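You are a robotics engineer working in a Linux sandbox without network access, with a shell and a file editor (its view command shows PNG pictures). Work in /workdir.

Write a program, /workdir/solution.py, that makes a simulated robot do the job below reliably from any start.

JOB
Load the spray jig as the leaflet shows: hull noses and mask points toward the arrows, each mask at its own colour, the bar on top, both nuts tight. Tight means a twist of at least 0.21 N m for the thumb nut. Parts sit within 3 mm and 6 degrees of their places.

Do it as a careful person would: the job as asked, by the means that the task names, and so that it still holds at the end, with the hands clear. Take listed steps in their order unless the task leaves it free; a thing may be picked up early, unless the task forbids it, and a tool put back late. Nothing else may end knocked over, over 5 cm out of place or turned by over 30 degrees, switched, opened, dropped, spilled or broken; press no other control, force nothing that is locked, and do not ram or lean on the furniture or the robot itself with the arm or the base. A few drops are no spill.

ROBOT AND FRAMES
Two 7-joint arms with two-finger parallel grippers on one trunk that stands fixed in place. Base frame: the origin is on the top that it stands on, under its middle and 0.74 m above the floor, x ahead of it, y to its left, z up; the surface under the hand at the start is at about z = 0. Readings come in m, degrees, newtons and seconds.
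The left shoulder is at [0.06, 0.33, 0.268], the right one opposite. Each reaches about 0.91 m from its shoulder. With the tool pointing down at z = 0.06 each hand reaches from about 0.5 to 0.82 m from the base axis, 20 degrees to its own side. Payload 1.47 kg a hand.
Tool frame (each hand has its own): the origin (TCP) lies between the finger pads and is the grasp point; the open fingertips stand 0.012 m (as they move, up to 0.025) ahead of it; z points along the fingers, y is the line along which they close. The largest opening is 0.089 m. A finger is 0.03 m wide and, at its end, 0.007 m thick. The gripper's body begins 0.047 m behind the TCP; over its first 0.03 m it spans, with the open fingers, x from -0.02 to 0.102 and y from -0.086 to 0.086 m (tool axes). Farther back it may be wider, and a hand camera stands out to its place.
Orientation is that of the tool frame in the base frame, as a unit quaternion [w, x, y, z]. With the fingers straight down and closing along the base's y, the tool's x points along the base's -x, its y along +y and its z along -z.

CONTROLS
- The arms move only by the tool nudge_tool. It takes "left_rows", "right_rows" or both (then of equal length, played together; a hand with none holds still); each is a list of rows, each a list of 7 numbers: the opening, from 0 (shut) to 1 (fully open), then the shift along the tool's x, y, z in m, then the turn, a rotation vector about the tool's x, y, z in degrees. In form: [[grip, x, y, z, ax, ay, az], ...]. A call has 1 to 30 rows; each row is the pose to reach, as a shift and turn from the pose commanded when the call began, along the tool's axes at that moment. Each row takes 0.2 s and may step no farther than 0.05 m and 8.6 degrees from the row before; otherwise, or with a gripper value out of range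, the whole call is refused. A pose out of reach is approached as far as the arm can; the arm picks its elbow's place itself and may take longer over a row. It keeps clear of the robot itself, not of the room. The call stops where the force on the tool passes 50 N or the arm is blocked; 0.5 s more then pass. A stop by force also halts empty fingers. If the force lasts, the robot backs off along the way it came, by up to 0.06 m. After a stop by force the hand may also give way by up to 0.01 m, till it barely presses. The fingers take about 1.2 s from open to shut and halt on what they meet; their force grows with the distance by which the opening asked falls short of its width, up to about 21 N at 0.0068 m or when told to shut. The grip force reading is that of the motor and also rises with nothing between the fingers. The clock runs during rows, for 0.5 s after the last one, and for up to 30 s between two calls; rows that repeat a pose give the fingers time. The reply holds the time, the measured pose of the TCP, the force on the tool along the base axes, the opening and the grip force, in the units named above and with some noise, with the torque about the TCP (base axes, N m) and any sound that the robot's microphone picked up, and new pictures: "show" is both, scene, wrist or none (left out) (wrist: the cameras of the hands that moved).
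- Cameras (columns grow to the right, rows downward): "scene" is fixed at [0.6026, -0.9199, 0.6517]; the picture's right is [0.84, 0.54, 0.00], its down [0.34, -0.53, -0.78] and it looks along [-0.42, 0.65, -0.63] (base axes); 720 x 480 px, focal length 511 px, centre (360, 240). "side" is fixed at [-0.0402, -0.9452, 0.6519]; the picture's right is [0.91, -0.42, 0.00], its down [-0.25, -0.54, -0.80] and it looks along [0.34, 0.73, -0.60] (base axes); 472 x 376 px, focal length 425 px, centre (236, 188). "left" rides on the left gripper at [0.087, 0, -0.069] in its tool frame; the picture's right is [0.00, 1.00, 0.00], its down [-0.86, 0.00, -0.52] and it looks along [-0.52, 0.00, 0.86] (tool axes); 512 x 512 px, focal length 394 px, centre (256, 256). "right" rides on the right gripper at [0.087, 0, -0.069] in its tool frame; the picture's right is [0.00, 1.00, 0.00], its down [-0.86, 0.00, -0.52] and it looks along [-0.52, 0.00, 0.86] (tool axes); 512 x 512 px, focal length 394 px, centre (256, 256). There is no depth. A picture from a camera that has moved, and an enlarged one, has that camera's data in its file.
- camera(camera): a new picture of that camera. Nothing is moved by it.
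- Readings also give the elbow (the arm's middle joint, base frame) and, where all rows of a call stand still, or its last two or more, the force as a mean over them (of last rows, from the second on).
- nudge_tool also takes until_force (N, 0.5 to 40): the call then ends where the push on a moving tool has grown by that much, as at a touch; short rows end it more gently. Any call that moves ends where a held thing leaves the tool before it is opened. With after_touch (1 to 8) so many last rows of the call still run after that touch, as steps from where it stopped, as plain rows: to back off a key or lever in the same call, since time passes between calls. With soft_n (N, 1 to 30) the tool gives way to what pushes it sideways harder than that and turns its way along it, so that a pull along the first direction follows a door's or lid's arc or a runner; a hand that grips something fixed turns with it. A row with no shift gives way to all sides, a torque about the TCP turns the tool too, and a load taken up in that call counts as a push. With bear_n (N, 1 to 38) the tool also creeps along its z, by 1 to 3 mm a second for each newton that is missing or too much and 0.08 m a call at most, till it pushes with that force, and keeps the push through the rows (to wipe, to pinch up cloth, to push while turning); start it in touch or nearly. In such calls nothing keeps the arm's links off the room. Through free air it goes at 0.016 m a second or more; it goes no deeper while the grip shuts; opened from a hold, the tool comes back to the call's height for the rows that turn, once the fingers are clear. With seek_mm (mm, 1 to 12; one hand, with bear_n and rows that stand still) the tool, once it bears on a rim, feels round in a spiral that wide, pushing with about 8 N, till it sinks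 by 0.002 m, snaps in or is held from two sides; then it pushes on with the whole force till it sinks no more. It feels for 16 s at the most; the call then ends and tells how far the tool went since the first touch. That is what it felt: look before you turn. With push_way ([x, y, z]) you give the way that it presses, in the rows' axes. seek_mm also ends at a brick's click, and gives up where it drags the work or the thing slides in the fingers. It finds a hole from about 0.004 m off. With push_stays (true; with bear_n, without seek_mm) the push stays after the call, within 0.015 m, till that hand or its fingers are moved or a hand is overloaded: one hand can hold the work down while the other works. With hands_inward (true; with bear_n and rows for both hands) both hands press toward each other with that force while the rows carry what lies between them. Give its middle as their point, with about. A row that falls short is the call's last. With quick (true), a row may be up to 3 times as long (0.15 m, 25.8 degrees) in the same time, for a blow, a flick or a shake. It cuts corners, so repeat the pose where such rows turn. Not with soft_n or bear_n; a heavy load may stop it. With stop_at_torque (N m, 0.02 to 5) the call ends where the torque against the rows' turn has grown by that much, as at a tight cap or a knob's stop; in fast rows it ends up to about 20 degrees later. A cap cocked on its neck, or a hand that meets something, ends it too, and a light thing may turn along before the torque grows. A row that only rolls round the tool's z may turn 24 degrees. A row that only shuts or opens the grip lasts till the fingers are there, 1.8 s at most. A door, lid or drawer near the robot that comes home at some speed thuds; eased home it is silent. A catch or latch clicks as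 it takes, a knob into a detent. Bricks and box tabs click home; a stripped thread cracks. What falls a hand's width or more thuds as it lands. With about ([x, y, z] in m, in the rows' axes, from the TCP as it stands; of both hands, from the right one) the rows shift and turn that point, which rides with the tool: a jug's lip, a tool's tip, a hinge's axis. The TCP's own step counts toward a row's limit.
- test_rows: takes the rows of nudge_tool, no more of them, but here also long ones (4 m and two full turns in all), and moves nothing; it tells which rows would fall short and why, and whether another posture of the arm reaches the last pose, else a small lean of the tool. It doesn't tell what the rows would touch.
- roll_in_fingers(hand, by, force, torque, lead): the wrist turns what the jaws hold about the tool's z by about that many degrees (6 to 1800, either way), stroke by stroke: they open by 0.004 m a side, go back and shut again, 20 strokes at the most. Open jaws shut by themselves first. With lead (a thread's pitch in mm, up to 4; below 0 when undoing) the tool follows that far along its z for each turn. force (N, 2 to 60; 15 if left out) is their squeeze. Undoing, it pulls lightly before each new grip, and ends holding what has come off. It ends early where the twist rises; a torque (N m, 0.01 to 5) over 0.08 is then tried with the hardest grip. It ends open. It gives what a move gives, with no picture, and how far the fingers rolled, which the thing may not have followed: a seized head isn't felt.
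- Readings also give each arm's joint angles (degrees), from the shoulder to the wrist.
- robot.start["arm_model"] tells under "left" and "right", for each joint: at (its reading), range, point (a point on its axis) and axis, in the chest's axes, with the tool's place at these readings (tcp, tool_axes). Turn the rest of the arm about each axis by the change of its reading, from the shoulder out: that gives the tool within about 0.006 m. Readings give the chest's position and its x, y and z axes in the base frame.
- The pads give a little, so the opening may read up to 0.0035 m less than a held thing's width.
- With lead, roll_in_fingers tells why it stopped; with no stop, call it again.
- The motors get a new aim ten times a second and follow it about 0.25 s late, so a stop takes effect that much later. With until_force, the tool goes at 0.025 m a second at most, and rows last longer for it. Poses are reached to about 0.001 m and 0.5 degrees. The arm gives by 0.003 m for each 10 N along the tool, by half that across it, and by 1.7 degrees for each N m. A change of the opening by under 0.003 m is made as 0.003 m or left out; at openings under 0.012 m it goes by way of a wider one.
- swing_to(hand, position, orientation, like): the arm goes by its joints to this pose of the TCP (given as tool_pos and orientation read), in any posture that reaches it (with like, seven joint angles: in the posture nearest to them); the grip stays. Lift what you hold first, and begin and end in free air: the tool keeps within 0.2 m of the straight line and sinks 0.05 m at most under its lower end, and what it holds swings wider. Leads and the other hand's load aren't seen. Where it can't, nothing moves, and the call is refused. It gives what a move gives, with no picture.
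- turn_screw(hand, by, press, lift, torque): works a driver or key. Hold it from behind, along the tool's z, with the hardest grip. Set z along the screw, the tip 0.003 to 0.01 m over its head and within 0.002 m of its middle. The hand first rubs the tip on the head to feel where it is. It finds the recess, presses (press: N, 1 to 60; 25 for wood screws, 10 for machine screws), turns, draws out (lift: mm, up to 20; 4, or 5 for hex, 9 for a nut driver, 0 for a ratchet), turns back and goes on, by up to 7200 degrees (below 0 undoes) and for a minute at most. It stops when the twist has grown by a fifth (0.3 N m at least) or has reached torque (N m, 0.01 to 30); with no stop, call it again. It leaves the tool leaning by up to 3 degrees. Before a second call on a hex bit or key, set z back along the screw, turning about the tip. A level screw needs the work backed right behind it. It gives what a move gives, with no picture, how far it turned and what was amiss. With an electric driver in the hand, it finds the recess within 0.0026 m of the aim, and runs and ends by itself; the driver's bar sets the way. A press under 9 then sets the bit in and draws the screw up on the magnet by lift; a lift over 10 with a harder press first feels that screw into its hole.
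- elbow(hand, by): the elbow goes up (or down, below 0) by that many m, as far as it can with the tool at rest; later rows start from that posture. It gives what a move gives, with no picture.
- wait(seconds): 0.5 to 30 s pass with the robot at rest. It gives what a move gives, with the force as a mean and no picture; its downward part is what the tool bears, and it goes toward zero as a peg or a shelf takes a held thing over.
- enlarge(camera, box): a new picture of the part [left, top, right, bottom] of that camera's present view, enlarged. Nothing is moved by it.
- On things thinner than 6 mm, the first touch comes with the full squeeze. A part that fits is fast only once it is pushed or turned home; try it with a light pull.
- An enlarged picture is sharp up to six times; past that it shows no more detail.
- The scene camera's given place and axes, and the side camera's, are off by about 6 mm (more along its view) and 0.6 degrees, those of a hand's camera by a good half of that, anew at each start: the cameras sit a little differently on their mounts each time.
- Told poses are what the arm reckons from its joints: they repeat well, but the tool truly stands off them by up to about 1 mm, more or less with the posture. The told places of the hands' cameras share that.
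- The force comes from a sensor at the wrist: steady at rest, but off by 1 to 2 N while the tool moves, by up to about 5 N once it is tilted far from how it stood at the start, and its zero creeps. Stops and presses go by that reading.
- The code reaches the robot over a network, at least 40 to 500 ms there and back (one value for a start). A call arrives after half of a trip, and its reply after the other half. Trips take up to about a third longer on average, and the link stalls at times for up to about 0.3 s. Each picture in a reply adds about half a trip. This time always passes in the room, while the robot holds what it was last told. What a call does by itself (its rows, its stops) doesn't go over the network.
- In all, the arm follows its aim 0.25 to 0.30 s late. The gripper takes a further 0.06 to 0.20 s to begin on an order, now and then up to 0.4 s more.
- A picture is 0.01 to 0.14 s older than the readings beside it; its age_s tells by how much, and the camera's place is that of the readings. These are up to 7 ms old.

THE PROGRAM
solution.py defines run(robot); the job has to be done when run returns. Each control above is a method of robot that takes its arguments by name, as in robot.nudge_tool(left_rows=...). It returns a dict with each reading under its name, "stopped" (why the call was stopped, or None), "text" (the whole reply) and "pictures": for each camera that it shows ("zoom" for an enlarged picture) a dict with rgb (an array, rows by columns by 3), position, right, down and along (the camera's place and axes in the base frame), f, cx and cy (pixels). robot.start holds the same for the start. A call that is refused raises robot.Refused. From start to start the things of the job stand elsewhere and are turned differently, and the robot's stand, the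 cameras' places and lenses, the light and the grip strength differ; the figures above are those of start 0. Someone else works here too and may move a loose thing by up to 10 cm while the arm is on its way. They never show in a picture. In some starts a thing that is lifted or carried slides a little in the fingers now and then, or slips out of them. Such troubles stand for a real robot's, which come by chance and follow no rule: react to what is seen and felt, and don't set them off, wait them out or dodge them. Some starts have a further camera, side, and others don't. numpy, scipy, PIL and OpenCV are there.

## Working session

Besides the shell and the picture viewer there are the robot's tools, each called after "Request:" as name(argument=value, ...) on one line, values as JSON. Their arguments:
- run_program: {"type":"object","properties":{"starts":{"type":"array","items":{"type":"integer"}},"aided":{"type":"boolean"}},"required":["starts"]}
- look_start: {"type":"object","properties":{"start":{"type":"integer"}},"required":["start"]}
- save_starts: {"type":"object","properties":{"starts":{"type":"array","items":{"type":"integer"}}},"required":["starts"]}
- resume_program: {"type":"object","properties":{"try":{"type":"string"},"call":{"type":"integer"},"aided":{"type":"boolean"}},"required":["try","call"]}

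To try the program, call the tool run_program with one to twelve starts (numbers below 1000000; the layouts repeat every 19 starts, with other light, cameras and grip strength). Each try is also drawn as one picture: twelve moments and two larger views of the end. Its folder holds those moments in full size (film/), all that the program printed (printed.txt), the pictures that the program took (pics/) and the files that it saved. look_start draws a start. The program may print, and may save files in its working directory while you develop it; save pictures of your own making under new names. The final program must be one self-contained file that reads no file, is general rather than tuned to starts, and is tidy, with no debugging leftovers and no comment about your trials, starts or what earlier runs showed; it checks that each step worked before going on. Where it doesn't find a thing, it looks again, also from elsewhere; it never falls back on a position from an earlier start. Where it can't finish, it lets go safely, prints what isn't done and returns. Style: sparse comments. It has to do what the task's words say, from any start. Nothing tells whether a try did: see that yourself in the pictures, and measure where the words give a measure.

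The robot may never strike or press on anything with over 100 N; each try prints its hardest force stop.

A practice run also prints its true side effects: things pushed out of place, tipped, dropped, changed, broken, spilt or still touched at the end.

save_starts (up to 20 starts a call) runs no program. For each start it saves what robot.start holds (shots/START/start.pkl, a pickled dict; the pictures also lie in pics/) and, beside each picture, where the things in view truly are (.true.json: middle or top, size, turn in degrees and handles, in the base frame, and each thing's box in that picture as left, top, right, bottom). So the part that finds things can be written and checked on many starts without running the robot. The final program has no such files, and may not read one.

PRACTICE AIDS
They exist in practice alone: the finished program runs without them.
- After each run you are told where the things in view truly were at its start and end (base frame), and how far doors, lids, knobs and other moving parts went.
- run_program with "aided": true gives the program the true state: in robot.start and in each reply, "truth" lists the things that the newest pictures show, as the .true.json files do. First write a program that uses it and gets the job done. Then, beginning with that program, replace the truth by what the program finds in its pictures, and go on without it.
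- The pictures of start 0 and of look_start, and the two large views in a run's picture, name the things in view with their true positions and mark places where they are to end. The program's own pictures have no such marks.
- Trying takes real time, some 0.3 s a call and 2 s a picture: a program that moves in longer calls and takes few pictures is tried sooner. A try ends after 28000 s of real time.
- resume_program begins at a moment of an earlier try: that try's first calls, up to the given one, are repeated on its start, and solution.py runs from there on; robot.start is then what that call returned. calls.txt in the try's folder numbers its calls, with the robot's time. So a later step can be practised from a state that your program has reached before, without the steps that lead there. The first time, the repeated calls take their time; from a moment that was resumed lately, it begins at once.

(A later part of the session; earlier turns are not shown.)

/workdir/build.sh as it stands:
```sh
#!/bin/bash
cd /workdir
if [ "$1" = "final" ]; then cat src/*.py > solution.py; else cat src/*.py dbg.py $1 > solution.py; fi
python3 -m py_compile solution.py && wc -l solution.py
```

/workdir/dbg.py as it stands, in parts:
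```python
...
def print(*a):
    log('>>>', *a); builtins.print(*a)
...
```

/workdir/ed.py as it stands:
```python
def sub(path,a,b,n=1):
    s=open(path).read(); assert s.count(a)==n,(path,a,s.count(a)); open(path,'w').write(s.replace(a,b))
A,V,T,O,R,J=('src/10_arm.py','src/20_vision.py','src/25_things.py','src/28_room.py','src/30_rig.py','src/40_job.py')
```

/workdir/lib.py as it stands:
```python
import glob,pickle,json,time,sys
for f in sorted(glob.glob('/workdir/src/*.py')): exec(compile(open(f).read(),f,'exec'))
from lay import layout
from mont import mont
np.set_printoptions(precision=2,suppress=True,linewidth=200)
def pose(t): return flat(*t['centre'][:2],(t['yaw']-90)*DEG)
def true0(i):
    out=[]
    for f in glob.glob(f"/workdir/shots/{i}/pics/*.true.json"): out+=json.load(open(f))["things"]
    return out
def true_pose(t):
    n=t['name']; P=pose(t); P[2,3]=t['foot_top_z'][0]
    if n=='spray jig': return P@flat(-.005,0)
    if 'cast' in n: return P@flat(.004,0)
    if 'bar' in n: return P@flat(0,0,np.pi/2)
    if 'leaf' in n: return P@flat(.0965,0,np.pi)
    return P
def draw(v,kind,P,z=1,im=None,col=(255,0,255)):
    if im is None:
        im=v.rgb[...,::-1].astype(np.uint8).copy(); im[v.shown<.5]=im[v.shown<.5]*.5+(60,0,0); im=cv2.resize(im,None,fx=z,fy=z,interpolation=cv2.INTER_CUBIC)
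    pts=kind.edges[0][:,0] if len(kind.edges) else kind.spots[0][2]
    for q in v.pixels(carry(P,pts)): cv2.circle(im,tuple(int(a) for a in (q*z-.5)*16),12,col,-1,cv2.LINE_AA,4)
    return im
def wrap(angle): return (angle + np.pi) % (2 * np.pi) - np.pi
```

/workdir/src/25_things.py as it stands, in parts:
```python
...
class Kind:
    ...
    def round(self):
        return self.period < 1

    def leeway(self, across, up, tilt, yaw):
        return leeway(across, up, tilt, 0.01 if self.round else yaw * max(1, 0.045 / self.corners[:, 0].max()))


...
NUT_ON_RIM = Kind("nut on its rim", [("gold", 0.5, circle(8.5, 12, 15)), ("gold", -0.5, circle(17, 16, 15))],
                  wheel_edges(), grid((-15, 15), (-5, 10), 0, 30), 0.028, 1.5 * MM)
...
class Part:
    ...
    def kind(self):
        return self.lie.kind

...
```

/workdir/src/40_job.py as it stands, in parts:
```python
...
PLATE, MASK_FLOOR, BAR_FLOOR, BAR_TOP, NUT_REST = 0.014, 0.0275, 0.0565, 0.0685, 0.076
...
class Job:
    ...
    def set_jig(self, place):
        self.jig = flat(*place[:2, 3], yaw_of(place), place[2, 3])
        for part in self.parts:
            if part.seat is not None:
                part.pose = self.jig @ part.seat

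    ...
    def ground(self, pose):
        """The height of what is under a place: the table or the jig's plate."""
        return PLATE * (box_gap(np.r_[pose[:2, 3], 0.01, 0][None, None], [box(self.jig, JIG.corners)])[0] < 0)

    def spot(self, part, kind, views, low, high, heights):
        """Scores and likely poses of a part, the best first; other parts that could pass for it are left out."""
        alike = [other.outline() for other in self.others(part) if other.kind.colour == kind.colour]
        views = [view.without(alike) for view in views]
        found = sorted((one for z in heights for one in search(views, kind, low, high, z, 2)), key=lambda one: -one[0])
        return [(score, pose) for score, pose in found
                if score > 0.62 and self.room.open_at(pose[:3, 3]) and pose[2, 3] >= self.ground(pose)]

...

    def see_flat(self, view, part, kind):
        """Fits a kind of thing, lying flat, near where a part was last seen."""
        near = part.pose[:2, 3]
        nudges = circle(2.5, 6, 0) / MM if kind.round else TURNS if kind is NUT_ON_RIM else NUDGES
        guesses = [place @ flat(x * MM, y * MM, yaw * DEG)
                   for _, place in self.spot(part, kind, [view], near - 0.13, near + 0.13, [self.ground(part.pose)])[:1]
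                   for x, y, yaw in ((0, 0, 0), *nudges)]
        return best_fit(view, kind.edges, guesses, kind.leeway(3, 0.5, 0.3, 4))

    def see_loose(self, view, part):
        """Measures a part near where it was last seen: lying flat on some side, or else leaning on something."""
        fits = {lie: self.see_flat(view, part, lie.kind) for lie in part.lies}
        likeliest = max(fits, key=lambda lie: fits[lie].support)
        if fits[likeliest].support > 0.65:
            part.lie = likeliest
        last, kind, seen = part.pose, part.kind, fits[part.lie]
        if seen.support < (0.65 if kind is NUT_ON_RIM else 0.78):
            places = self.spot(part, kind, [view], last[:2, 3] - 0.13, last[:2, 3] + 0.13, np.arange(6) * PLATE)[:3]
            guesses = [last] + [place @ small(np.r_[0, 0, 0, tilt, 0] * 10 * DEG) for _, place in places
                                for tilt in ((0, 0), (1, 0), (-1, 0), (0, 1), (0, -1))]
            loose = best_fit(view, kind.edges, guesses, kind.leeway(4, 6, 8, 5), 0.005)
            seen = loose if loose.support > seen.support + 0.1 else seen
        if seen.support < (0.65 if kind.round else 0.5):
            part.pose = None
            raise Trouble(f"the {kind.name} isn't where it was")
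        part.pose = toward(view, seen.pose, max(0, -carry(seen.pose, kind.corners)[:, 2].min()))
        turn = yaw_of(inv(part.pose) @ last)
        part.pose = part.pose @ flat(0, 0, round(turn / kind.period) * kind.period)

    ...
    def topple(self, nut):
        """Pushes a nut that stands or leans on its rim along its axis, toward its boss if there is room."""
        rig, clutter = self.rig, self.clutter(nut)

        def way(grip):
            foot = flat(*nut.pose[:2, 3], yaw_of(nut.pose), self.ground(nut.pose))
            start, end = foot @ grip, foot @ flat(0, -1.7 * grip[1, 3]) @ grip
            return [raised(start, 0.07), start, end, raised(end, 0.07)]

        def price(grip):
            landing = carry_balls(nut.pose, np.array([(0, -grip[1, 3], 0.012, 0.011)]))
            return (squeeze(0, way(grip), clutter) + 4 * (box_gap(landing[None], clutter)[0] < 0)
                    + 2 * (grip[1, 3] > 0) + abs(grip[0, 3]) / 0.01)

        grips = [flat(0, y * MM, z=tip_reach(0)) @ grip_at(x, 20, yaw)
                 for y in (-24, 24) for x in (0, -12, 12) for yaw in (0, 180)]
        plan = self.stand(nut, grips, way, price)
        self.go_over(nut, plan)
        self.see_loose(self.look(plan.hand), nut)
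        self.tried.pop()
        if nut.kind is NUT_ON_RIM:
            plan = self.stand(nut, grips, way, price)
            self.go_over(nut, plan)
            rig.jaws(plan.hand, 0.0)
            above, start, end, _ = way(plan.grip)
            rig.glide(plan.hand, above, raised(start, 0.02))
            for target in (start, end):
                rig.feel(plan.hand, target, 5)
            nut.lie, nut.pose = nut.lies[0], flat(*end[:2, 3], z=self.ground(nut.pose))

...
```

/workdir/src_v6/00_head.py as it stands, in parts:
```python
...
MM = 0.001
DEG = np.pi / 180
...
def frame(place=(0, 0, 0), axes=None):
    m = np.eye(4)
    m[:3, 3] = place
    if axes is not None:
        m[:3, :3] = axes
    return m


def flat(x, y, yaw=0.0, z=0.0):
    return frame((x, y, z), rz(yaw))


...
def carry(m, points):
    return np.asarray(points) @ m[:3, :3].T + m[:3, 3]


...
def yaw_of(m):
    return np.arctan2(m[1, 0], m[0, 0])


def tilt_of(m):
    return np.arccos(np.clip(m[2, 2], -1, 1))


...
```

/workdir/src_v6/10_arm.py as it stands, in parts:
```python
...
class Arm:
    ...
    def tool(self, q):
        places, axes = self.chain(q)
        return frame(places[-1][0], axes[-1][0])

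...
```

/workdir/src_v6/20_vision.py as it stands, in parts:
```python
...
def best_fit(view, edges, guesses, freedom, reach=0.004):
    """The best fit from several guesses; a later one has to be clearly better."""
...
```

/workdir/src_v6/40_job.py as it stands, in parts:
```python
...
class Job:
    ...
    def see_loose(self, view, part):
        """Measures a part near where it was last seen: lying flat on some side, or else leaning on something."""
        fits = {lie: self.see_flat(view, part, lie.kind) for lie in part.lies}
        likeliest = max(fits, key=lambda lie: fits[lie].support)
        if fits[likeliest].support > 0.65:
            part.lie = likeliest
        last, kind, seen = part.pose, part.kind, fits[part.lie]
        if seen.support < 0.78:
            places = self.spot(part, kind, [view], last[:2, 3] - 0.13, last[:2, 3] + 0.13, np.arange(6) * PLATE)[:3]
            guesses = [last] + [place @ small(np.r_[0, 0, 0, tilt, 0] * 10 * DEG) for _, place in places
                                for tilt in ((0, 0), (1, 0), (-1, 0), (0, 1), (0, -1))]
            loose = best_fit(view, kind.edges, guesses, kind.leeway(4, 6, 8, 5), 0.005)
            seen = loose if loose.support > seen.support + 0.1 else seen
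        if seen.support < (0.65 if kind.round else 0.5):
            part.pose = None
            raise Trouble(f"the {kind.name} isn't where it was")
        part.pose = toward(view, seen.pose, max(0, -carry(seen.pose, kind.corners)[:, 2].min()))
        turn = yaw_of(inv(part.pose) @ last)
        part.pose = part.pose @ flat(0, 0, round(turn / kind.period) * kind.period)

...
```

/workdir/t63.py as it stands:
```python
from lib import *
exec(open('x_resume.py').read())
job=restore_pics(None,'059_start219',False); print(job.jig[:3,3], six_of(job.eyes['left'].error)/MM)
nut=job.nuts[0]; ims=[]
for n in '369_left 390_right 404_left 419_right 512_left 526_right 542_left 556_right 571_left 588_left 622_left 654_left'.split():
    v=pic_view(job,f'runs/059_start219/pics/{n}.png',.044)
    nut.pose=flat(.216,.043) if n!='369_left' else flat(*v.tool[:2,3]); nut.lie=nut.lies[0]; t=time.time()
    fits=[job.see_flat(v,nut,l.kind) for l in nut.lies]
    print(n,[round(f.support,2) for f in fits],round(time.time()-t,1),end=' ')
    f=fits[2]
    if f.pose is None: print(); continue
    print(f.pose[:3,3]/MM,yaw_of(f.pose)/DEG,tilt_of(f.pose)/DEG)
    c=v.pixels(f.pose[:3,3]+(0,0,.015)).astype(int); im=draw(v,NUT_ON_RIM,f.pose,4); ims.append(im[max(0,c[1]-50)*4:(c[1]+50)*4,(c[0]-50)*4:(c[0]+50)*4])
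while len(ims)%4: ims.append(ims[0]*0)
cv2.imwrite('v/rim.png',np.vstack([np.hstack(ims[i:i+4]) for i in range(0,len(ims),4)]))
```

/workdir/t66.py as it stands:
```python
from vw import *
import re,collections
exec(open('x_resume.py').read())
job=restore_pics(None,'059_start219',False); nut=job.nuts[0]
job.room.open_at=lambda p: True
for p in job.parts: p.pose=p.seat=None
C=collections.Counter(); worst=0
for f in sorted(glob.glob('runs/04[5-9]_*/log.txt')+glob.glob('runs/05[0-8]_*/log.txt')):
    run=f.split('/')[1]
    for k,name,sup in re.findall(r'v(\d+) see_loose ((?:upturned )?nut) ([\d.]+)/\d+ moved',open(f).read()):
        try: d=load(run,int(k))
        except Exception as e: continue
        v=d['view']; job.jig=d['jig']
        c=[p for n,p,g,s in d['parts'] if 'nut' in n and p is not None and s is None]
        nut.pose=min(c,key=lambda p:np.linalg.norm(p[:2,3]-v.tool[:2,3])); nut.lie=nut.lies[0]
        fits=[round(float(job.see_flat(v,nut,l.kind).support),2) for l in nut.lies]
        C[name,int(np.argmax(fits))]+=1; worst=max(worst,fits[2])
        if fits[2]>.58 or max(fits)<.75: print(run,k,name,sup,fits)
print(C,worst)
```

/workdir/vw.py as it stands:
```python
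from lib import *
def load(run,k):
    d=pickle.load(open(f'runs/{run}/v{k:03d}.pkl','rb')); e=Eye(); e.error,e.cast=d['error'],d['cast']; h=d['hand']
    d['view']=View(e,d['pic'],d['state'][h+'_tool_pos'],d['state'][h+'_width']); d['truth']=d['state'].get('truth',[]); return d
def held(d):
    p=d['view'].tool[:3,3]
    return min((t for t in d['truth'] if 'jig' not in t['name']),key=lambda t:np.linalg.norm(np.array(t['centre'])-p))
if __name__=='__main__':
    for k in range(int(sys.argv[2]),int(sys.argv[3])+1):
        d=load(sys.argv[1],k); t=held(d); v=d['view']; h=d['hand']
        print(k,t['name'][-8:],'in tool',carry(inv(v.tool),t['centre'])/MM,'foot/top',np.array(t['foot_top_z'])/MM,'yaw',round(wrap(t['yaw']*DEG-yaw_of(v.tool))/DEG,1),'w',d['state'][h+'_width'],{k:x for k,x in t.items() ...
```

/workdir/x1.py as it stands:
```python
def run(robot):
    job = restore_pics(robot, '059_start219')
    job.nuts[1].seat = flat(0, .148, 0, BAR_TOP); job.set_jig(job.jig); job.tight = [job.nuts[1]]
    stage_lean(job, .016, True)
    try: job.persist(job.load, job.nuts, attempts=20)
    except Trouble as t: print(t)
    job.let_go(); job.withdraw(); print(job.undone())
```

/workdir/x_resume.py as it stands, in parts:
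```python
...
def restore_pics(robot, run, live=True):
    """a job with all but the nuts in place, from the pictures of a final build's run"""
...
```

```bash
cd /workdir; cat runs/066_start219/log.txt | cut -c1-200 | grep -v " plan nut\| relay nut"
```

```text
      v001 see_loose nut on its rim 0.87/32 moved [-0.6 -0.2  0. ] [-0.   0.  -0.2] 
width 0.0148
   #11 t=885 nudge_tool: stopped in row 7 (left hand): touch
   #11 feel -> 2.3 mm (0.0s)
   #16 feel -> -0.1 mm (0.0s)
STAGED [([0.224, 0.058, 0.014], 153.0, 58), ([0.317, -0.118, 0.076], 91.0, 0)]
#18 t=895 load  {'attempt': 0}
#18 t=895 find  
#38 t=933 drag nut 
      v010 see_loose nut 0.58/48  
>>> load: the nut isn't where it was
#43 t=949 load  {'attempt': 1}
#43 t=949 find  
#63 t=989 drag nut 
      v018 see_loose nut 0.47/48  
>>> load: the nut isn't where it was
#72 t=1011 load  {'attempt': 2}
#72 t=1011 find  
   #75 REFUSED swing_to was refused: it found no way there; nothing moved
   #75 POSTURE right from [ -2. -14.   0.  30.   1. 164.  -8.] asked [  0. -25.   0.  75.   0. 100.   0.] got [ -2. -14.   0.  30.   1. 164.  -8.]
#94 t=1052 drag nut 
      v026 see_loose nut 0.50/48  
>>> load: the nut isn't where it was
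#99 t=1065 load  {'attempt': 3}
#99 t=1065 find  
#109 t=1079 drag nut 
      v031 see_loose nut 0.51/48  
>>> load: the nut isn't where it was
#115 t=1093 load  {'attempt': 4}
#115 t=1093 find  
#126 t=1111 drag nut 
      v036 see_loose nut 0.50/48  
>>> load: the nut isn't where it was
#131 t=1125 load  {'attempt': 5}
#131 t=1125 find  
#151 t=1164 drag nut 
      v044 see_loose nut on its rim 0.68/32 moved [-2.  -2.2  0. ] [ 0.   0.  98.3] 
>>> load: the nut on its rim lies otherwise than planned for
#159 t=1183 load  {'attempt': 6}
#159 t=1183 turn_over nut on its rim 
      v045 see_loose nut on its rim 0.74/48 moved [ 3.  -6.8  2.2] [-8.9 -3.9 23.3] 
   #167 feel -> 0.1 mm (0.0s)
   #168 feel -> 0.6 mm (0.0s)
>>> load: the nut wasn't lying flat
#169 t=1204 load  {'attempt': 7}
   #169 plan -> left 8.0 grip [ 0.   0.  27.1] yaw 0 goal 2 (1.2s)
   #169 plan -> right 8.4 grip [ 0.   0.  27.1] yaw 180 goal 4 (3.3s)
#169 t=1204 take nut 
      v046 see_loose nut 0.97/26 moved [-3.  -2.4  0. ] [0. 0. 0.] err [ 0.2 -0.5  0. ] [  0.   0. -71.]
   #176 feel -> -0.5 mm (0.0s)
      v048 see_held nut 0.96/1 moved [ 0.  -0.1  0.7] [-0.   0.1 -0. ] err [-0.3 -0.6  0.9] [ -0.1   0.3 -71.9]
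>>> load: the nut had to be put down on the way
#181 t=1225 put_down right nut 
#183 t=1227 convey right nut 
   #186 t=1235 nudge_tool: stopped in row 28 (right hand): touch
   #186 feel -> 6.3 mm (0.0s)
#188 t=1238 load  {'attempt': 8}
   #188 plan -> right 2.8 grip [ 0.   0.  27.1] yaw 60 goal 2 (1.1s)
#188 t=1238 take nut 
      v049 see_loose nut 0.99/26 moved [0.  1.2 0. ] [ 0. -0. -0.] err [-0.4 -1.2  0. ] [  0.  -0. -72.]
   #196 feel -> -0.5 mm (0.0s)
      v051 see_held nut 1.00/1 moved [-0.1 -0.1  0.6] [ 0.5 -0.2 -0. ] err [ 0.3 -1.2  0.5] [  0.4  -0.7 -73.1]
#201 t=1257 convey right nut 
#202 t=1260 insert right nut 
      v052 see_held nut 1.00/1 moved [ 0.   0.  -0.7] [-0.7  0.4 -0. ] err [-0.8 -0.4 -0.1] [ -0.7   0.7 -75.2]
      v052 see_jig jig 0.75/8 moved [1.1 1.8 0.1] [ 0.   0.  -0.2] err [-0.3  1.   0.1] [ 0.   0.  -0.5]
      v052 see_stud jig 0.92/1 moved [ 0.7 -0.9 -0. ] [0. 0. 0.] err [0.4 0.1 0.1] [ 0.   0.  -0.5]
      v053 see_held nut 1.00/1 moved [0. 0. 0.] [-0.1  0.1 -0. ] err [-1.  -0.8  0.1] [ -0.5   0.3 -74.7]
   #212 t=1272 nudge_tool: stopped in row 8 (right hand): touch
   #212 feel -> 8.5 mm (0.0s)
   #214 t=1275 nudge_tool: stopped in row 7 (right hand): touch
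   #214 feel -> 5.0 mm (0.0s)
      v053 check_seat nut 0.00/0 moved [0. 0. 0.] [0. 0. 0.] err [ 0.2 -0.9  0.1] [  0.    0.  -74.5]
>>> ['nut not tight']
```

```bash
cd /workdir; export OMP_NUM_THREADS=1 OPENBLAS_NUM_THREADS=1; cat > t67.py <<'EOF'
from vw import *
import re
exec(open('x_resume.py').read())
job=restore_pics(None,'059_start219',False); nut=job.nuts[0]
job.nuts[1].seat=flat(0,.148,0,BAR_TOP); job.set_jig(job.jig)
def sups(v,near):
    out=[]
    pl=job.spot(nut,NUT_ON_RIM,[v],near-.13,near+.13,[0.])[:1]
    for up,tilt in ((.5,.3),(2,5),(3,12)):
        g=[p@flat(0,0,y*DEG) for _,p in pl for y in range(0,360,20)]
        out.append(round(float(best_fit(v,NUT_ON_RIM.edges,g,NUT_ON_RIM.leeway(3,up,tilt,4)).support),2))
    return out,[round(s,2) for s,_ in pl]
for run,ks in (('066_start219',(10,18,26,31,36,44,45)),('065_start219',(10,15,20,21,22,30,31,32)),('061_start219',(8,12,13,18,19))):
    for k in ks:
        v=load(run,k)['view']; nut.pose=flat(.22,.05); print(run,k,sups(v,nut.pose[:2,3]))
job.room.open_at=lambda p: True
for p in job.parts: p.pose=p.seat=None
for run,k in (('051_start125',66),('053_start208',60),('049_start110',63),('048_start101',82),('053_start205',71),('056_start205',13),('056_start205',14)):
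    d=load(run,k); v=d['view']; job.jig=d['jig']
    c=[p for n,p,g,s in d['parts'] if 'nut' in n and p is not None and s is None]
    nut.pose=min(c,key=lambda p:np.linalg.norm(p[:2,3]-v.tool[:2,3])); print('flat',run,k,sups(v,nut.pose[:2,3]))
EOF
python3 t67.py
```

```text
066_start219 10 ([0.47, 0.76, 0.84], [0.94])
066_start219 18 ([0.61, 0.61, 0.87], [0.89])
066_start219 26 ([0.47, 0.82, 0.87], [0.92])
066_start219 31 ([0.55, 0.61, 0.95], [0.92])
066_start219 36 ([0.53, 0.63, 0.95], [1.0])
066_start219 44 ([0.71, 0.74, 0.74], [0.87])
066_start219 45 ([0.47, 0.76, 0.82], [0.93])
065_start219 10 ([0.47, 0.58, 0.89], [0.95])
065_start219 15 ([0.63, 0.71, 0.89], [0.87])
065_start219 20 ([0.66, 0.89, 1.0], [1.0])
065_start219 21 ([0.71, 0.79, 0.92], [1.0])
065_start219 22 ([0.55, 0.97, 1.0], [1.0])
065_start219 30 ([0.63, 0.82, 1.0], [1.0])
065_start219 31 ([0.61, 0.84, 0.95], [1.0])
065_start219 32 ([0.61, 0.87, 0.89], [0.9])
061_start219 8 ([0.68, 0.79, 0.95], [1.0])
061_start219 12 ([0.66, 0.79, 0.92], [1.0])
061_start219 13 ([0.5, 0.63, 0.97], [0.91])
061_start219 18 ([0.58, 0.76, 0.66], [0.95])
061_start219 19 ([0.53, 0.79, 0.95], [0.96])
flat 051_start125 66 ([0.76, 0.82, 0.84], [0.81])
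flat 053_start208 60 ([0.71, 0.92, 0.87], [0.95])
flat 049_start110 63 ([0.68, 0.92, 0.92], [0.92])
flat 048_start101 82 ([0.61, 0.71, 0.82], [1.0])
flat 053_start205 71 ([0.61, 0.71, 0.76], [0.99])
flat 056_start205 13 ([0.0, 0.0, 0.37], [0.81])
flat 056_start205 14 ([0.34, 0.32, 0.32], [0.83])
```

```bash
cd /workdir; export OMP_NUM_THREADS=1 OPENBLAS_NUM_THREADS=1; python3 - <<'EOF'
from ed import *
sub(J,'''        if seen.support < (0.65 if kind is NUT_ON_RIM else 0.78):
''','''        if seen.support < 0.78:
''')
sub(J,'''    def see_flat(self, view, part, kind):
        """Fits a kind of thing, lying flat, near where a part was last seen."""
''','''    def see_as(self, view, part, kind, up=0.5, tilt=0.3):
        """Fits a kind of thing, on the table or the plate, near where a part was last seen."""
''')
sub(J,'kind.leeway(3, 0.5, 0.3, 4))','kind.leeway(3, up, tilt, 4))')
sub(J,'self.see_flat(view, part, lie.kind)','self.see_as(view, part, lie.kind)')
sub(J,'''        if seen.support < (0.65 if kind.round else 0.5):
''','''        if seen.support < 0.65 and part in self.nuts:
            part.lie, kind = part.lies[-1], NUT_ON_RIM
            seen = self.see_as(view, part, kind, 3, 12)
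        if seen.support < (0.65 if part in self.nuts else 0.5):
''')
EOF
sed -i 's/see_flat/see_as/' t65.py t66.py t63.py; python3 t65.py | cut -c1-160
cat > t68.py <<'EOF'
from vw import *
exec(open('x_resume.py').read())
job=restore_pics(None,'059_start219',False); nut=job.nuts[0]
job.nuts[1].seat=flat(0,.148,0,BAR_TOP); job.set_jig(job.jig)
for run,ks in (('066_start219',(10,18,26,31,36,44,45)),('065_start219',(10,15,20,21,22,30,31,32))):
    for k in ks:
        v=load(run,k)['view']; nut.pose=flat(.22,.05); nut.lie=nut.lies[0]
        try: job.see_loose(v,nut); print(k,nut.kind.name,carry(nut.pose,(0,0,.015))/MM,round(yaw_of(nut.pose)/DEG),round(tilt_of(nut.pose)/DEG))
        except Trouble as t: print(k,t)
EOF
python3 t68.py
```

```text
1 true 0.84 flat [0.38, 0.42, 0.84] [(0.95, array([-0.54,  2.49]), -103)] nut on its rim [-0.51 -0.24  0.  ] [-0.    0.   -0.62]
2 true 0.84 flat [0.47, 0.4, 0.82] [(1.0, array([-0.52,  0.99]), -149)] nut on its rim [-0.82 -0.47  0.  ] [ 0.01 -0.   -1.02]
3 true 0.84 flat [0.5, 0.46, 0.82] [(1.0, array([ 1.01, -0.48]), -171)] nut on its rim [ 0.47 -0.38  0.  ] [ 0.03 -0.01  0.37]
4 true 1.0 flat [0.44, 0.44, 1.0] [(1.0, array([-0.49, -0.51]), -149)] nut on its rim [-0.4  -0.63  0.  ] [ 0.04 -0.01  0.38]
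5 true 0.84 flat [0.39, 0.43, 0.82] [(1.0, array([-0.49, -0.51]), -171)] nut on its rim [ 0.87 -0.39  0.  ] [ 0.   -0.   -2.18]
6 true 0.84 flat [0.33, 0.38, 0.84] [(1.0, array([-0.52,  0.99]), -149)] nut on its rim [-0.04 -0.52  0.  ] [ 0.03 -0.01 -0.35]
7 true 0.87 flat [0.42, 0.36, 0.92] [(0.99, array([-0.52,  0.99]), -103)] nut on its rim [ 0.21 -0.57  0.  ] [ 0.01  0.   -0.07]
8 true 0.66 flat [0.39, 0.4, 0.68] [(1.0, array([-0.52,  0.99]), -164)] nut on its rim [-0.11 -0.41  0.  ] [-0.02  0.   -0.88]
9 true 0.79 flat [0.54, 0.35, 0.79] [(1.0, array([ 1.03, -1.98]), -141)] nut on its rim [0.03 0.07 0.01] [-0.03  0.   -0.82]
10 true 0.84 flat [0.56, 0.36, 0.84] [(1.0, array([ 1.01, -0.48]), -171)] nut on its rim [0.15 0.19 0.01] [-0.07  0.01 -0.38]
11 true 0.79 flat [0.61, 0.36, 0.79] [(1.0, array([-0.49, -0.51]), -149)] nut on its rim [ 0.61 -0.13  0.01] [-0.03  0.02 -0.4 ]
12 true 0.63 flat [0.36, 0.42, 0.66] [(1.0, array([0.98, 1.02]), -164)] nut on its rim [-0.58 -0.2   0.01] [-0.03 -0.   -0.42]
13 true 0.47 flat [0.4, 0.43, 0.53] [(0.94, array([0.93, 4.02]), -164)] nut on its rim [-3.22  1.3   2.55] [ 2.85  8.84 -1.64]
14 true 0.68 flat [0.44, 0.46, 0.79] [(1.0, array([-0.52,  0.99]), -164)] nut on its rim [-1.34  0.53  0.  ] [ 0.02  0.   -1.11]
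15 true 0.79 flat [0.53, 0.43, 0.89] [(1.0, array([-0.52,  0.99]), -171)] nut on its rim [-0.54  0.76  0.01] [0.04 0.02 1.11]
16 true 0.76 flat [0.51, 0.4, 0.82] [(1.0, array([-0.52,  0.99]), -179)] nut on its rim [-0.87  0.78  0.01] [ 0.03 -0.01 -1.01]
17 true 0.79 flat [0.43, 0.46, 0.84] [(1.0, array([-0.54,  2.49]), -171)] nut on its rim [-0.78  0.63  0.01] [ 0.03 -0.01 -0.45]
18 true 0.76 flat [0.33, 0.46, 0.58] [(1.0, array([-0.57,  3.99]), -103)] nut on its rim [2.1  0.33 2.01] [-0.36 -7.52 -1.46]
19 true 0.55 flat [0.39, 0.38, 0.61] [(1.0, array([-0.54,  2.49]), -164)] nut on its rim [2.53 0.02 2.64] [-1.91 -8.86 -0.62]
20 true 0.79 flat [0.43, 0.39, 0.79] [(1.0, array([-0.52,  0.99]), -164)] nut on its rim [-0.78  0.93  0.  ] [-0.02  0.   -1.26]
21 true 0.87 flat [0.5, 0.4, 0.87] [(0.99, array([-0.52,  0.99]), -171)] nut on its rim [-0.76  1.4   0.01] [-0.03  0.01 -2.86]
22 true 0.87 flat [0.46, 0.4, 0.92] [(1.0, array([-0.52,  0.99]), -171)] nut on its rim [-0.11  0.44  0.01] [-0.03  0.01 -0.02]
23 true 0.82 flat [0.44, 0.44, 0.79] [(1.0, array([-0.52,  0.99]), -88)] nut on its rim [-1.13  0.45  0.01] [-0.06  0.02 -2.8 ]
24 true 0.84 flat [0.46, 0.47, 0.84] [(1.0, array([-0.54,  2.49]), -164)] nut on its rim [-1.23  0.38  0.  ] [-0.01 -0.   -0.74]
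10 nut on its rim [221.72  58.28  16.17] -116 12
18 nut on its rim [222.84  58.29  17.29] -64 15
26 nut on its rim [221.75  58.01  16.43] -117 13
31 nut on its rim [222.47  58.33  17.14] -64 14
36 nut on its rim [225.55  57.66  21.38] -86 26
44 nut on its rim [220.43  57.27  15.  ] 98 0
45 nut on its rim [222.52  58.61  16.49] -67 9
10 nut on its rim [221.91  58.27  16.58] -117 16
15 nut on its rim [222.68  58.8   17.21] -64 15
20 nut on its rim [222.97  58.96  15.01] -102 0
21 nut on its rim [223.07  58.57  15.76] -78 3
22 nut on its rim [222.98  57.28  17.87] -105 10
30 nut on its rim [222.75  58.12  15.85] -101 3
31 nut on its rim [223.89  59.38  18.31] -79 13
32 nut on its rim [222.88  59.13  17.16] -65 13
```

```bash
cd /workdir; python3 - <<'EOF'
from ed import *
sub(J,'''            foot = flat(*nut.pose[:2, 3], yaw_of(nut.pose), self.ground(nut.pose))
''','''            hub = nut.pose @ frame((0, 0, 0.015))
            foot = flat(*hub[:2, 3], yaw_of(hub), self.ground(hub))
''')
sub(J,'''flat(*end[:2, 3], z=self.ground(nut.pose))''','''flat(*end[:2, 3], z=self.ground(end))''')
EOF
cat x_resume.py x_lean.py x1.py > x2.py; ./build.sh x2.py
```

```text
2112 solution.py
```

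Request:
resume_program(try="059_start219", call=456, aided=true)

```text
start 219: the program ran to its end; ended at 977 s after 69 calls; force stops 0; side effects: none; picture: runs/067_start219/film.png
truly, at the start (base frame, m): spray jig middle [0.312, 0.03, 0.041], turned -90.0 degrees; plain sand casting middle [0.352, 0.24, 0.011], turned 95.0 degrees; green spray mask middle [0.456, -0.343, 0.015], turned 129.0 degrees; plain sand casting middle [0.316, 0.338, 0.011], turned -139.0 degrees; brown spray mask middle [0.25, -0.197, 0.015], turned -102.0 degrees; plain sand casting middle [0.529, 0.376, 0.011], turned 111.0 degrees; white spray mask middle [0.299, -0.323, 0.015], turned 112.0 degrees; clamp bar middle [0.433, -0.033, 0.006], turned -94.0 degrees; thumb nut middle [0.465, 0.203, 0.008], turned 53.0 degrees; thumb nut middle [0.509, -0.229, 0.008], turned 105.0 degrees; spray jig leaflet middle [0.615, 0.03, 0.133], turned -90.0 degrees; green paint jar middle [0.656, -0.29, 0.036], turned -102.0 degrees; brown paint jar middle [0.668, -0.365, 0.036], turned -88.0 degrees; white paint jar middle [0.656, -0.44, 0.036], turned -74.0 degrees
truly, at the end (base frame, m): spray jig middle [0.312, 0.03, 0.041], turned -90.0 degrees; plain sand casting middle [0.321, 0.12, 0.025], turned -90.0 degrees; green spray mask middle [0.317, 0.12, 0.042], turned -90.0 degrees; plain sand casting middle [0.321, 0.03, 0.025], turned -90.0 degrees; brown spray mask middle [0.318, 0.03, 0.042], turned -90.0 degrees; plain sand casting middle [0.321, -0.06, 0.025], turned -90.0 degrees; white spray mask middle [0.317, -0.059, 0.042], turned -89.0 degrees; clamp bar middle [0.317, 0.031, 0.063], turned -90.0 degrees; thumb nut middle [0.317, 0.178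, 0.084], turned 167.0 degrees; thumb nut middle [0.317, -0.118, 0.076], turned 91.0 degrees
load: the nut on its rim lies otherwise than planned for
load: the nut wasn't lying flat
['nut not tight']
```

```bash
cd /workdir; cat runs/067_start219/log.txt | cut -c1-170 | grep  "STAGED\|see_loose\|>>>\|feel"; sed -i 's/.016, True/.007, True/' x1.py; cat x_resume.py x_lean.py x1.py > x2.py; ./build.sh x2.py
```

```text
      v001 see_loose nut on its rim 0.89/19 moved [ 0.3 -0.3  0. ] [-0.   0.  -0.1] 
   #11 feel -> 1.7 mm (0.0s)
   #16 feel -> -0.7 mm (0.0s)
STAGED [([0.224, 0.059, 0.014], 154.0, 57), ([0.317, -0.118, 0.076], 91.0, 0)]
      v007 see_loose nut on its rim 0.89/66 moved [ 0.6 -3.4  1.9] [   5.8  -15.5 -115.4] 
>>> load: the nut on its rim lies otherwise than planned for
      v008 see_loose nut on its rim 0.95/33 moved [2.2 2.3 1.4] [ 7.8 -6.4 -3.4] 
   #40 feel -> 0.2 mm (0.0s)
   #41 feel -> 0.0 mm (0.0s)
>>> load: the nut wasn't lying flat
      v009 see_loose nut 0.97/26 moved [10.3 -2.   0. ] [ 0.  0. -0.] err [0.6 0.5 0. ] [  0.   0. -77.]
   #49 feel -> 0.3 mm (0.0s)
   #65 feel -> 4.0 mm (0.0s)
>>> ['nut not tight']
2112 solution.py
```

Request:
resume_program(try="059_start219", call=456, aided=true)

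```text
start 219: the program ran to its end; ended at 1026 s after 90 calls; force stops 0; side effects: none; picture: runs/068_start219/film.png
truly, at the start (base frame, m): spray jig middle [0.312, 0.03, 0.041], turned -90.0 degrees; plain sand casting middle [0.352, 0.24, 0.011], turned 95.0 degrees; green spray mask middle [0.456, -0.343, 0.015], turned 129.0 degrees; plain sand casting middle [0.316, 0.338, 0.011], turned -139.0 degrees; brown spray mask middle [0.25, -0.197, 0.015], turned -102.0 degrees; plain sand casting middle [0.529, 0.376, 0.011], turned 111.0 degrees; white spray mask middle [0.299, -0.323, 0.015], turned 112.0 degrees; clamp bar middle [0.433, -0.033, 0.006], turned -94.0 degrees; thumb nut middle [0.465, 0.203, 0.008], turned 53.0 degrees; thumb nut middle [0.509, -0.229, 0.008], turned 105.0 degrees; spray jig leaflet middle [0.615, 0.03, 0.133], turned -90.0 degrees; green paint jar middle [0.656, -0.29, 0.036], turned -102.0 degrees; brown paint jar middle [0.668, -0.365, 0.036], turned -88.0 degrees; white paint jar middle [0.656, -0.44, 0.036], turned -74.0 degrees
truly, at the end (base frame, m): spray jig middle [0.312, 0.03, 0.041], turned -90.0 degrees; plain sand casting middle [0.322, 0.12, 0.025], turned -90.0 degrees; green spray mask middle [0.317, 0.12, 0.042], turned -90.0 degrees; plain sand casting middle [0.322, 0.03, 0.025], turned -90.0 degrees; brown spray mask middle [0.318, 0.031, 0.042], turned -90.0 degrees; plain sand casting middle [0.322, -0.059, 0.025], turned -90.0 degrees; white spray mask middle [0.318, -0.059, 0.042], turned -90.0 degrees; clamp bar middle [0.318, 0.031, 0.063], turned -90.0 degrees; thumb nut middle [0.317, 0.178, 0.084], turned 165.0 degrees; thumb nut middle [0.317, -0.118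, 0.076], turned 91.0 degrees
load: the nut on its rim lies otherwise than planned for
load: the nut wasn't lying flat
load: the nut on its rim lies otherwise than planned for
load: the nut wasn't lying flat
['nut not tight']
```

```bash
cd /workdir; cat runs/068_start219/log.txt | cut -c1-170 | grep  "STAGED\|see_loose\|>>>\|feel"
```

```text
      v001 see_loose nut on its rim 0.84/32 moved [ 0.4 -0.4  0. ] [-0.   0.  -0.2] 
   #11 feel -> 1.5 mm (0.0s)
   #16 feel -> 0.6 mm (0.0s)
STAGED [([0.224, 0.06, 0.014], 151.0, 61), ([0.317, -0.118, 0.076], 91.0, 0)]
      v010 see_loose nut on its rim 0.92/65 moved [ 1.8 -2.2  2.3] [   5.4  -16.3 -110.6] 
>>> load: the nut on its rim lies otherwise than planned for
      v011 see_loose nut on its rim 0.84/48 moved [ 1.3 -0.2  0.5] [ 0.4 -3.  -4.2] 
   #50 feel -> -0.7 mm (0.0s)
   #51 feel -> 0.1 mm (0.0s)
>>> load: the nut wasn't lying flat
      v012 see_loose nut on its rim 1.00/27 moved [-15.8   5.3   0. ] [  0.   -0.1 -89.4] 
>>> load: the nut on its rim lies otherwise than planned for
      v013 see_loose nut on its rim 0.79/32 moved [ 0.   0.2 -0. ] [-0.   0.   0.3] 
   #62 feel -> -0.6 mm (0.0s)
   #63 feel -> 0.1 mm (0.0s)
>>> load: the nut wasn't lying flat
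      v014 see_loose nut 0.93/26 moved [8.  0.1 0. ] [ 0. -0.  0.] err [ 0.5 -0.3  0. ] [ -0.  -0. -76.]
   #71 feel -> -0.2 mm (0.0s)
   #87 feel -> 3.4 mm (0.0s)
>>> ['nut not tight']
```

```bash
cd /workdir; ./build.sh final; cat > lint.py <<'EOF'
import ast, re
src = open('/workdir/solution.py').read()
t = ast.parse(src)
print('long', [i + 1 for i, l in enumerate(src.split('\n')) if len(l) > 120])
names = set()
for n in ast.walk(t):
    if isinstance(n, (ast.FunctionDef, ast.ClassDef)): names.add(n.name)
for n in t.body:
    if isinstance(n, ast.Assign):
        for x in ast.walk(n):
            if isinstance(x, ast.Name) and isinstance(x.ctx, ast.Store): names.add(x.id)
    if isinstance(n, (ast.Import, ast.ImportFrom)):
        for a in n.names: names.add(a.asname or a.name)
print('unused', [k for k in sorted(names) if len(re.findall(r'\b%s\b' % k, src)) < 2])
print([w for w in ('open(', 'pickle', 'truth', 'DBG', 'imwrite', 'save', 'sleep') if w in src])
EOF
python3 lint.py; diff final_v2.py solution.py; cp solution.py final_v3.py; rm -rf src_v7; cp -r src src_v7
```

```text
1943 solution.py
long []
unused []
[]
729c729
<         return leeway(across, up, tilt, 0.01 if self.round else yaw)
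---
>         return leeway(across, up, tilt, 0.01 if self.round else yaw * max(1, 0.045 / self.corners[:, 0].max()))
757a758,768
> def wheel_edges():
>     """A nut on its rim, with its axis along y and its boss toward +y."""
>     edges = outline(oblong(-14.75, 14.75, -5, 5), 14.75, (0, 6, 0, 6), GOLD, ((0, 0), (-1.2, 6), (-1.2, -6)), 0.25)
>     for radius, y, way, xs in ((14.75, -5, 1, np.linspace(-9.5, 9.5, 14)), (14.75, 5, -1, (-10.5, -10, 10, 10.5)),
>                                (8.85, 10, -1, np.linspace(-5, 5, 8))):
>         for x in xs:
>             half = np.sqrt(radius ** 2 - x ** 2)
>             edges += edge((x, y, 14.75 + half), (x + way, y, 14.75 + half), 1, GOLD, ((0, 0), (0, -2 * half)), 0)
>     return joined(edges)
> 
> 
860a872,873
> NUT_ON_RIM = Kind("nut on its rim", [("gold", 0.5, circle(8.5, 12, 15)), ("gold", -0.5, circle(17, 16, 15))],
>                   wheel_edges(), grid((-15, 15), (-5, 10), 0, 30), 0.028, 1.5 * MM)
927,928c940,943
< NUT_LIES = (Lie(NUT, BY_RIM), wrong_lie(NUT_ON_HEAD, [grip_at(0, 35.7, yaw) for yaw in range(0, 360, 60)], 18,
<                                         (0, 0, 15), 180, [grip_at(0, 31.5, yaw) for yaw in range(0, 360, 30)]))
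---
> NUT_LIES = (Lie(NUT, BY_RIM),
>             wrong_lie(NUT_ON_HEAD, [grip_at(0, 35.7, yaw) for yaw in range(0, 360, 60)], 18, (0, 0, 15), 180,
>                       [grip_at(0, 31.5, yaw) for yaw in range(0, 360, 30)]),
>             Lie(NUT_ON_RIM, Handling([], 0.015, 0.044, 0.044)))
1197a1213
> TURNS = [(0, 0, yaw) for yaw in range(20, 360, 20)]
1449,1450c1465,1466
<     def see_flat(self, view, part, kind):
<         """Fits a kind of thing, lying flat, near where a part was last seen."""
---
>     def see_as(self, view, part, kind, up=0.5, tilt=0.3):
>         """Fits a kind of thing, on the table or the plate, near where a part was last seen."""
1452c1468
<         nudges = circle(2.5, 6, 0) / MM if kind.round else NUDGES
---
>         nudges = circle(2.5, 6, 0) / MM if kind.round else TURNS if kind is NUT_ON_RIM else NUDGES
1456c1472
<         return best_fit(view, kind.edges, guesses, kind.leeway(3, 0.5, 0.3, 4))
---
>         return best_fit(view, kind.edges, guesses, kind.leeway(3, up, tilt, 4))
1460c1476
<         fits = {lie: self.see_flat(view, part, lie.kind) for lie in part.lies}
---
>         fits = {lie: self.see_as(view, part, lie.kind) for lie in part.lies}
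1471c1487,1490
<         if seen.support < (0.65 if kind.round else 0.5):
---
>         if seen.support < 0.65 and part in self.nuts:
>             part.lie, kind = part.lies[-1], NUT_ON_RIM
>             seen = self.see_as(view, part, kind, 3, 12)
>         if seen.support < (0.65 if part in self.nuts else 0.5):
1597a1617,1619
>         if seen[0].kind is NUT_ON_RIM:
>             self.topple(seen[0])
>             raise Trouble("the nut wasn't lying flat")
1659a1682,1712
> 
>     def topple(self, nut):
>         """Pushes a nut that stands or leans on its rim along its axis, toward its boss if there is room."""
>         rig, clutter = self.rig, self.clutter(nut)
> 
>         def way(grip):
>             hub = nut.pose @ frame((0, 0, 0.015))
>             foot = flat(*hub[:2, 3], yaw_of(hub), self.ground(hub))
>             start, end = foot @ grip, foot @ flat(0, -1.7 * grip[1, 3]) @ grip
>             return [raised(start, 0.07), start, end, raised(end, 0.07)]
> 
>         def price(grip):
>             landing = carry_balls(nut.pose, np.array([(0, -grip[1, 3], 0.012, 0.011)]))
>             return (squeeze(0, way(grip), clutter) + 4 * (box_gap(landing[None], clutter)[0] < 0)
>                     + 2 * (grip[1, 3] > 0) + abs(grip[0, 3]) / 0.01)
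> 
>         grips = [flat(0, y * MM, z=tip_reach(0)) @ grip_at(x, 20, yaw)
>                  for y in (-24, 24) for x in (0, -12, 12) for yaw in (0, 180)]
>         plan = self.stand(nut, grips, way, price)
>         self.go_over(nut, plan)
>         self.see_loose(self.look(plan.hand), nut)
>         self.tried.pop()
>         if nut.kind is NUT_ON_RIM:
>             plan = self.stand(nut, grips, way, price)
>             self.go_over(nut, plan)
>             rig.jaws(plan.hand, 0.0)
>             above, start, end, _ = way(plan.grip)
>             rig.glide(plan.hand, above, raised(start, 0.02))
>             for target in (start, end):
>                 rig.feel(plan.hand, target, 5)
>             nut.lie, nut.pose = nut.lies[0], flat(*end[:2, 3], z=self.ground(end))
```

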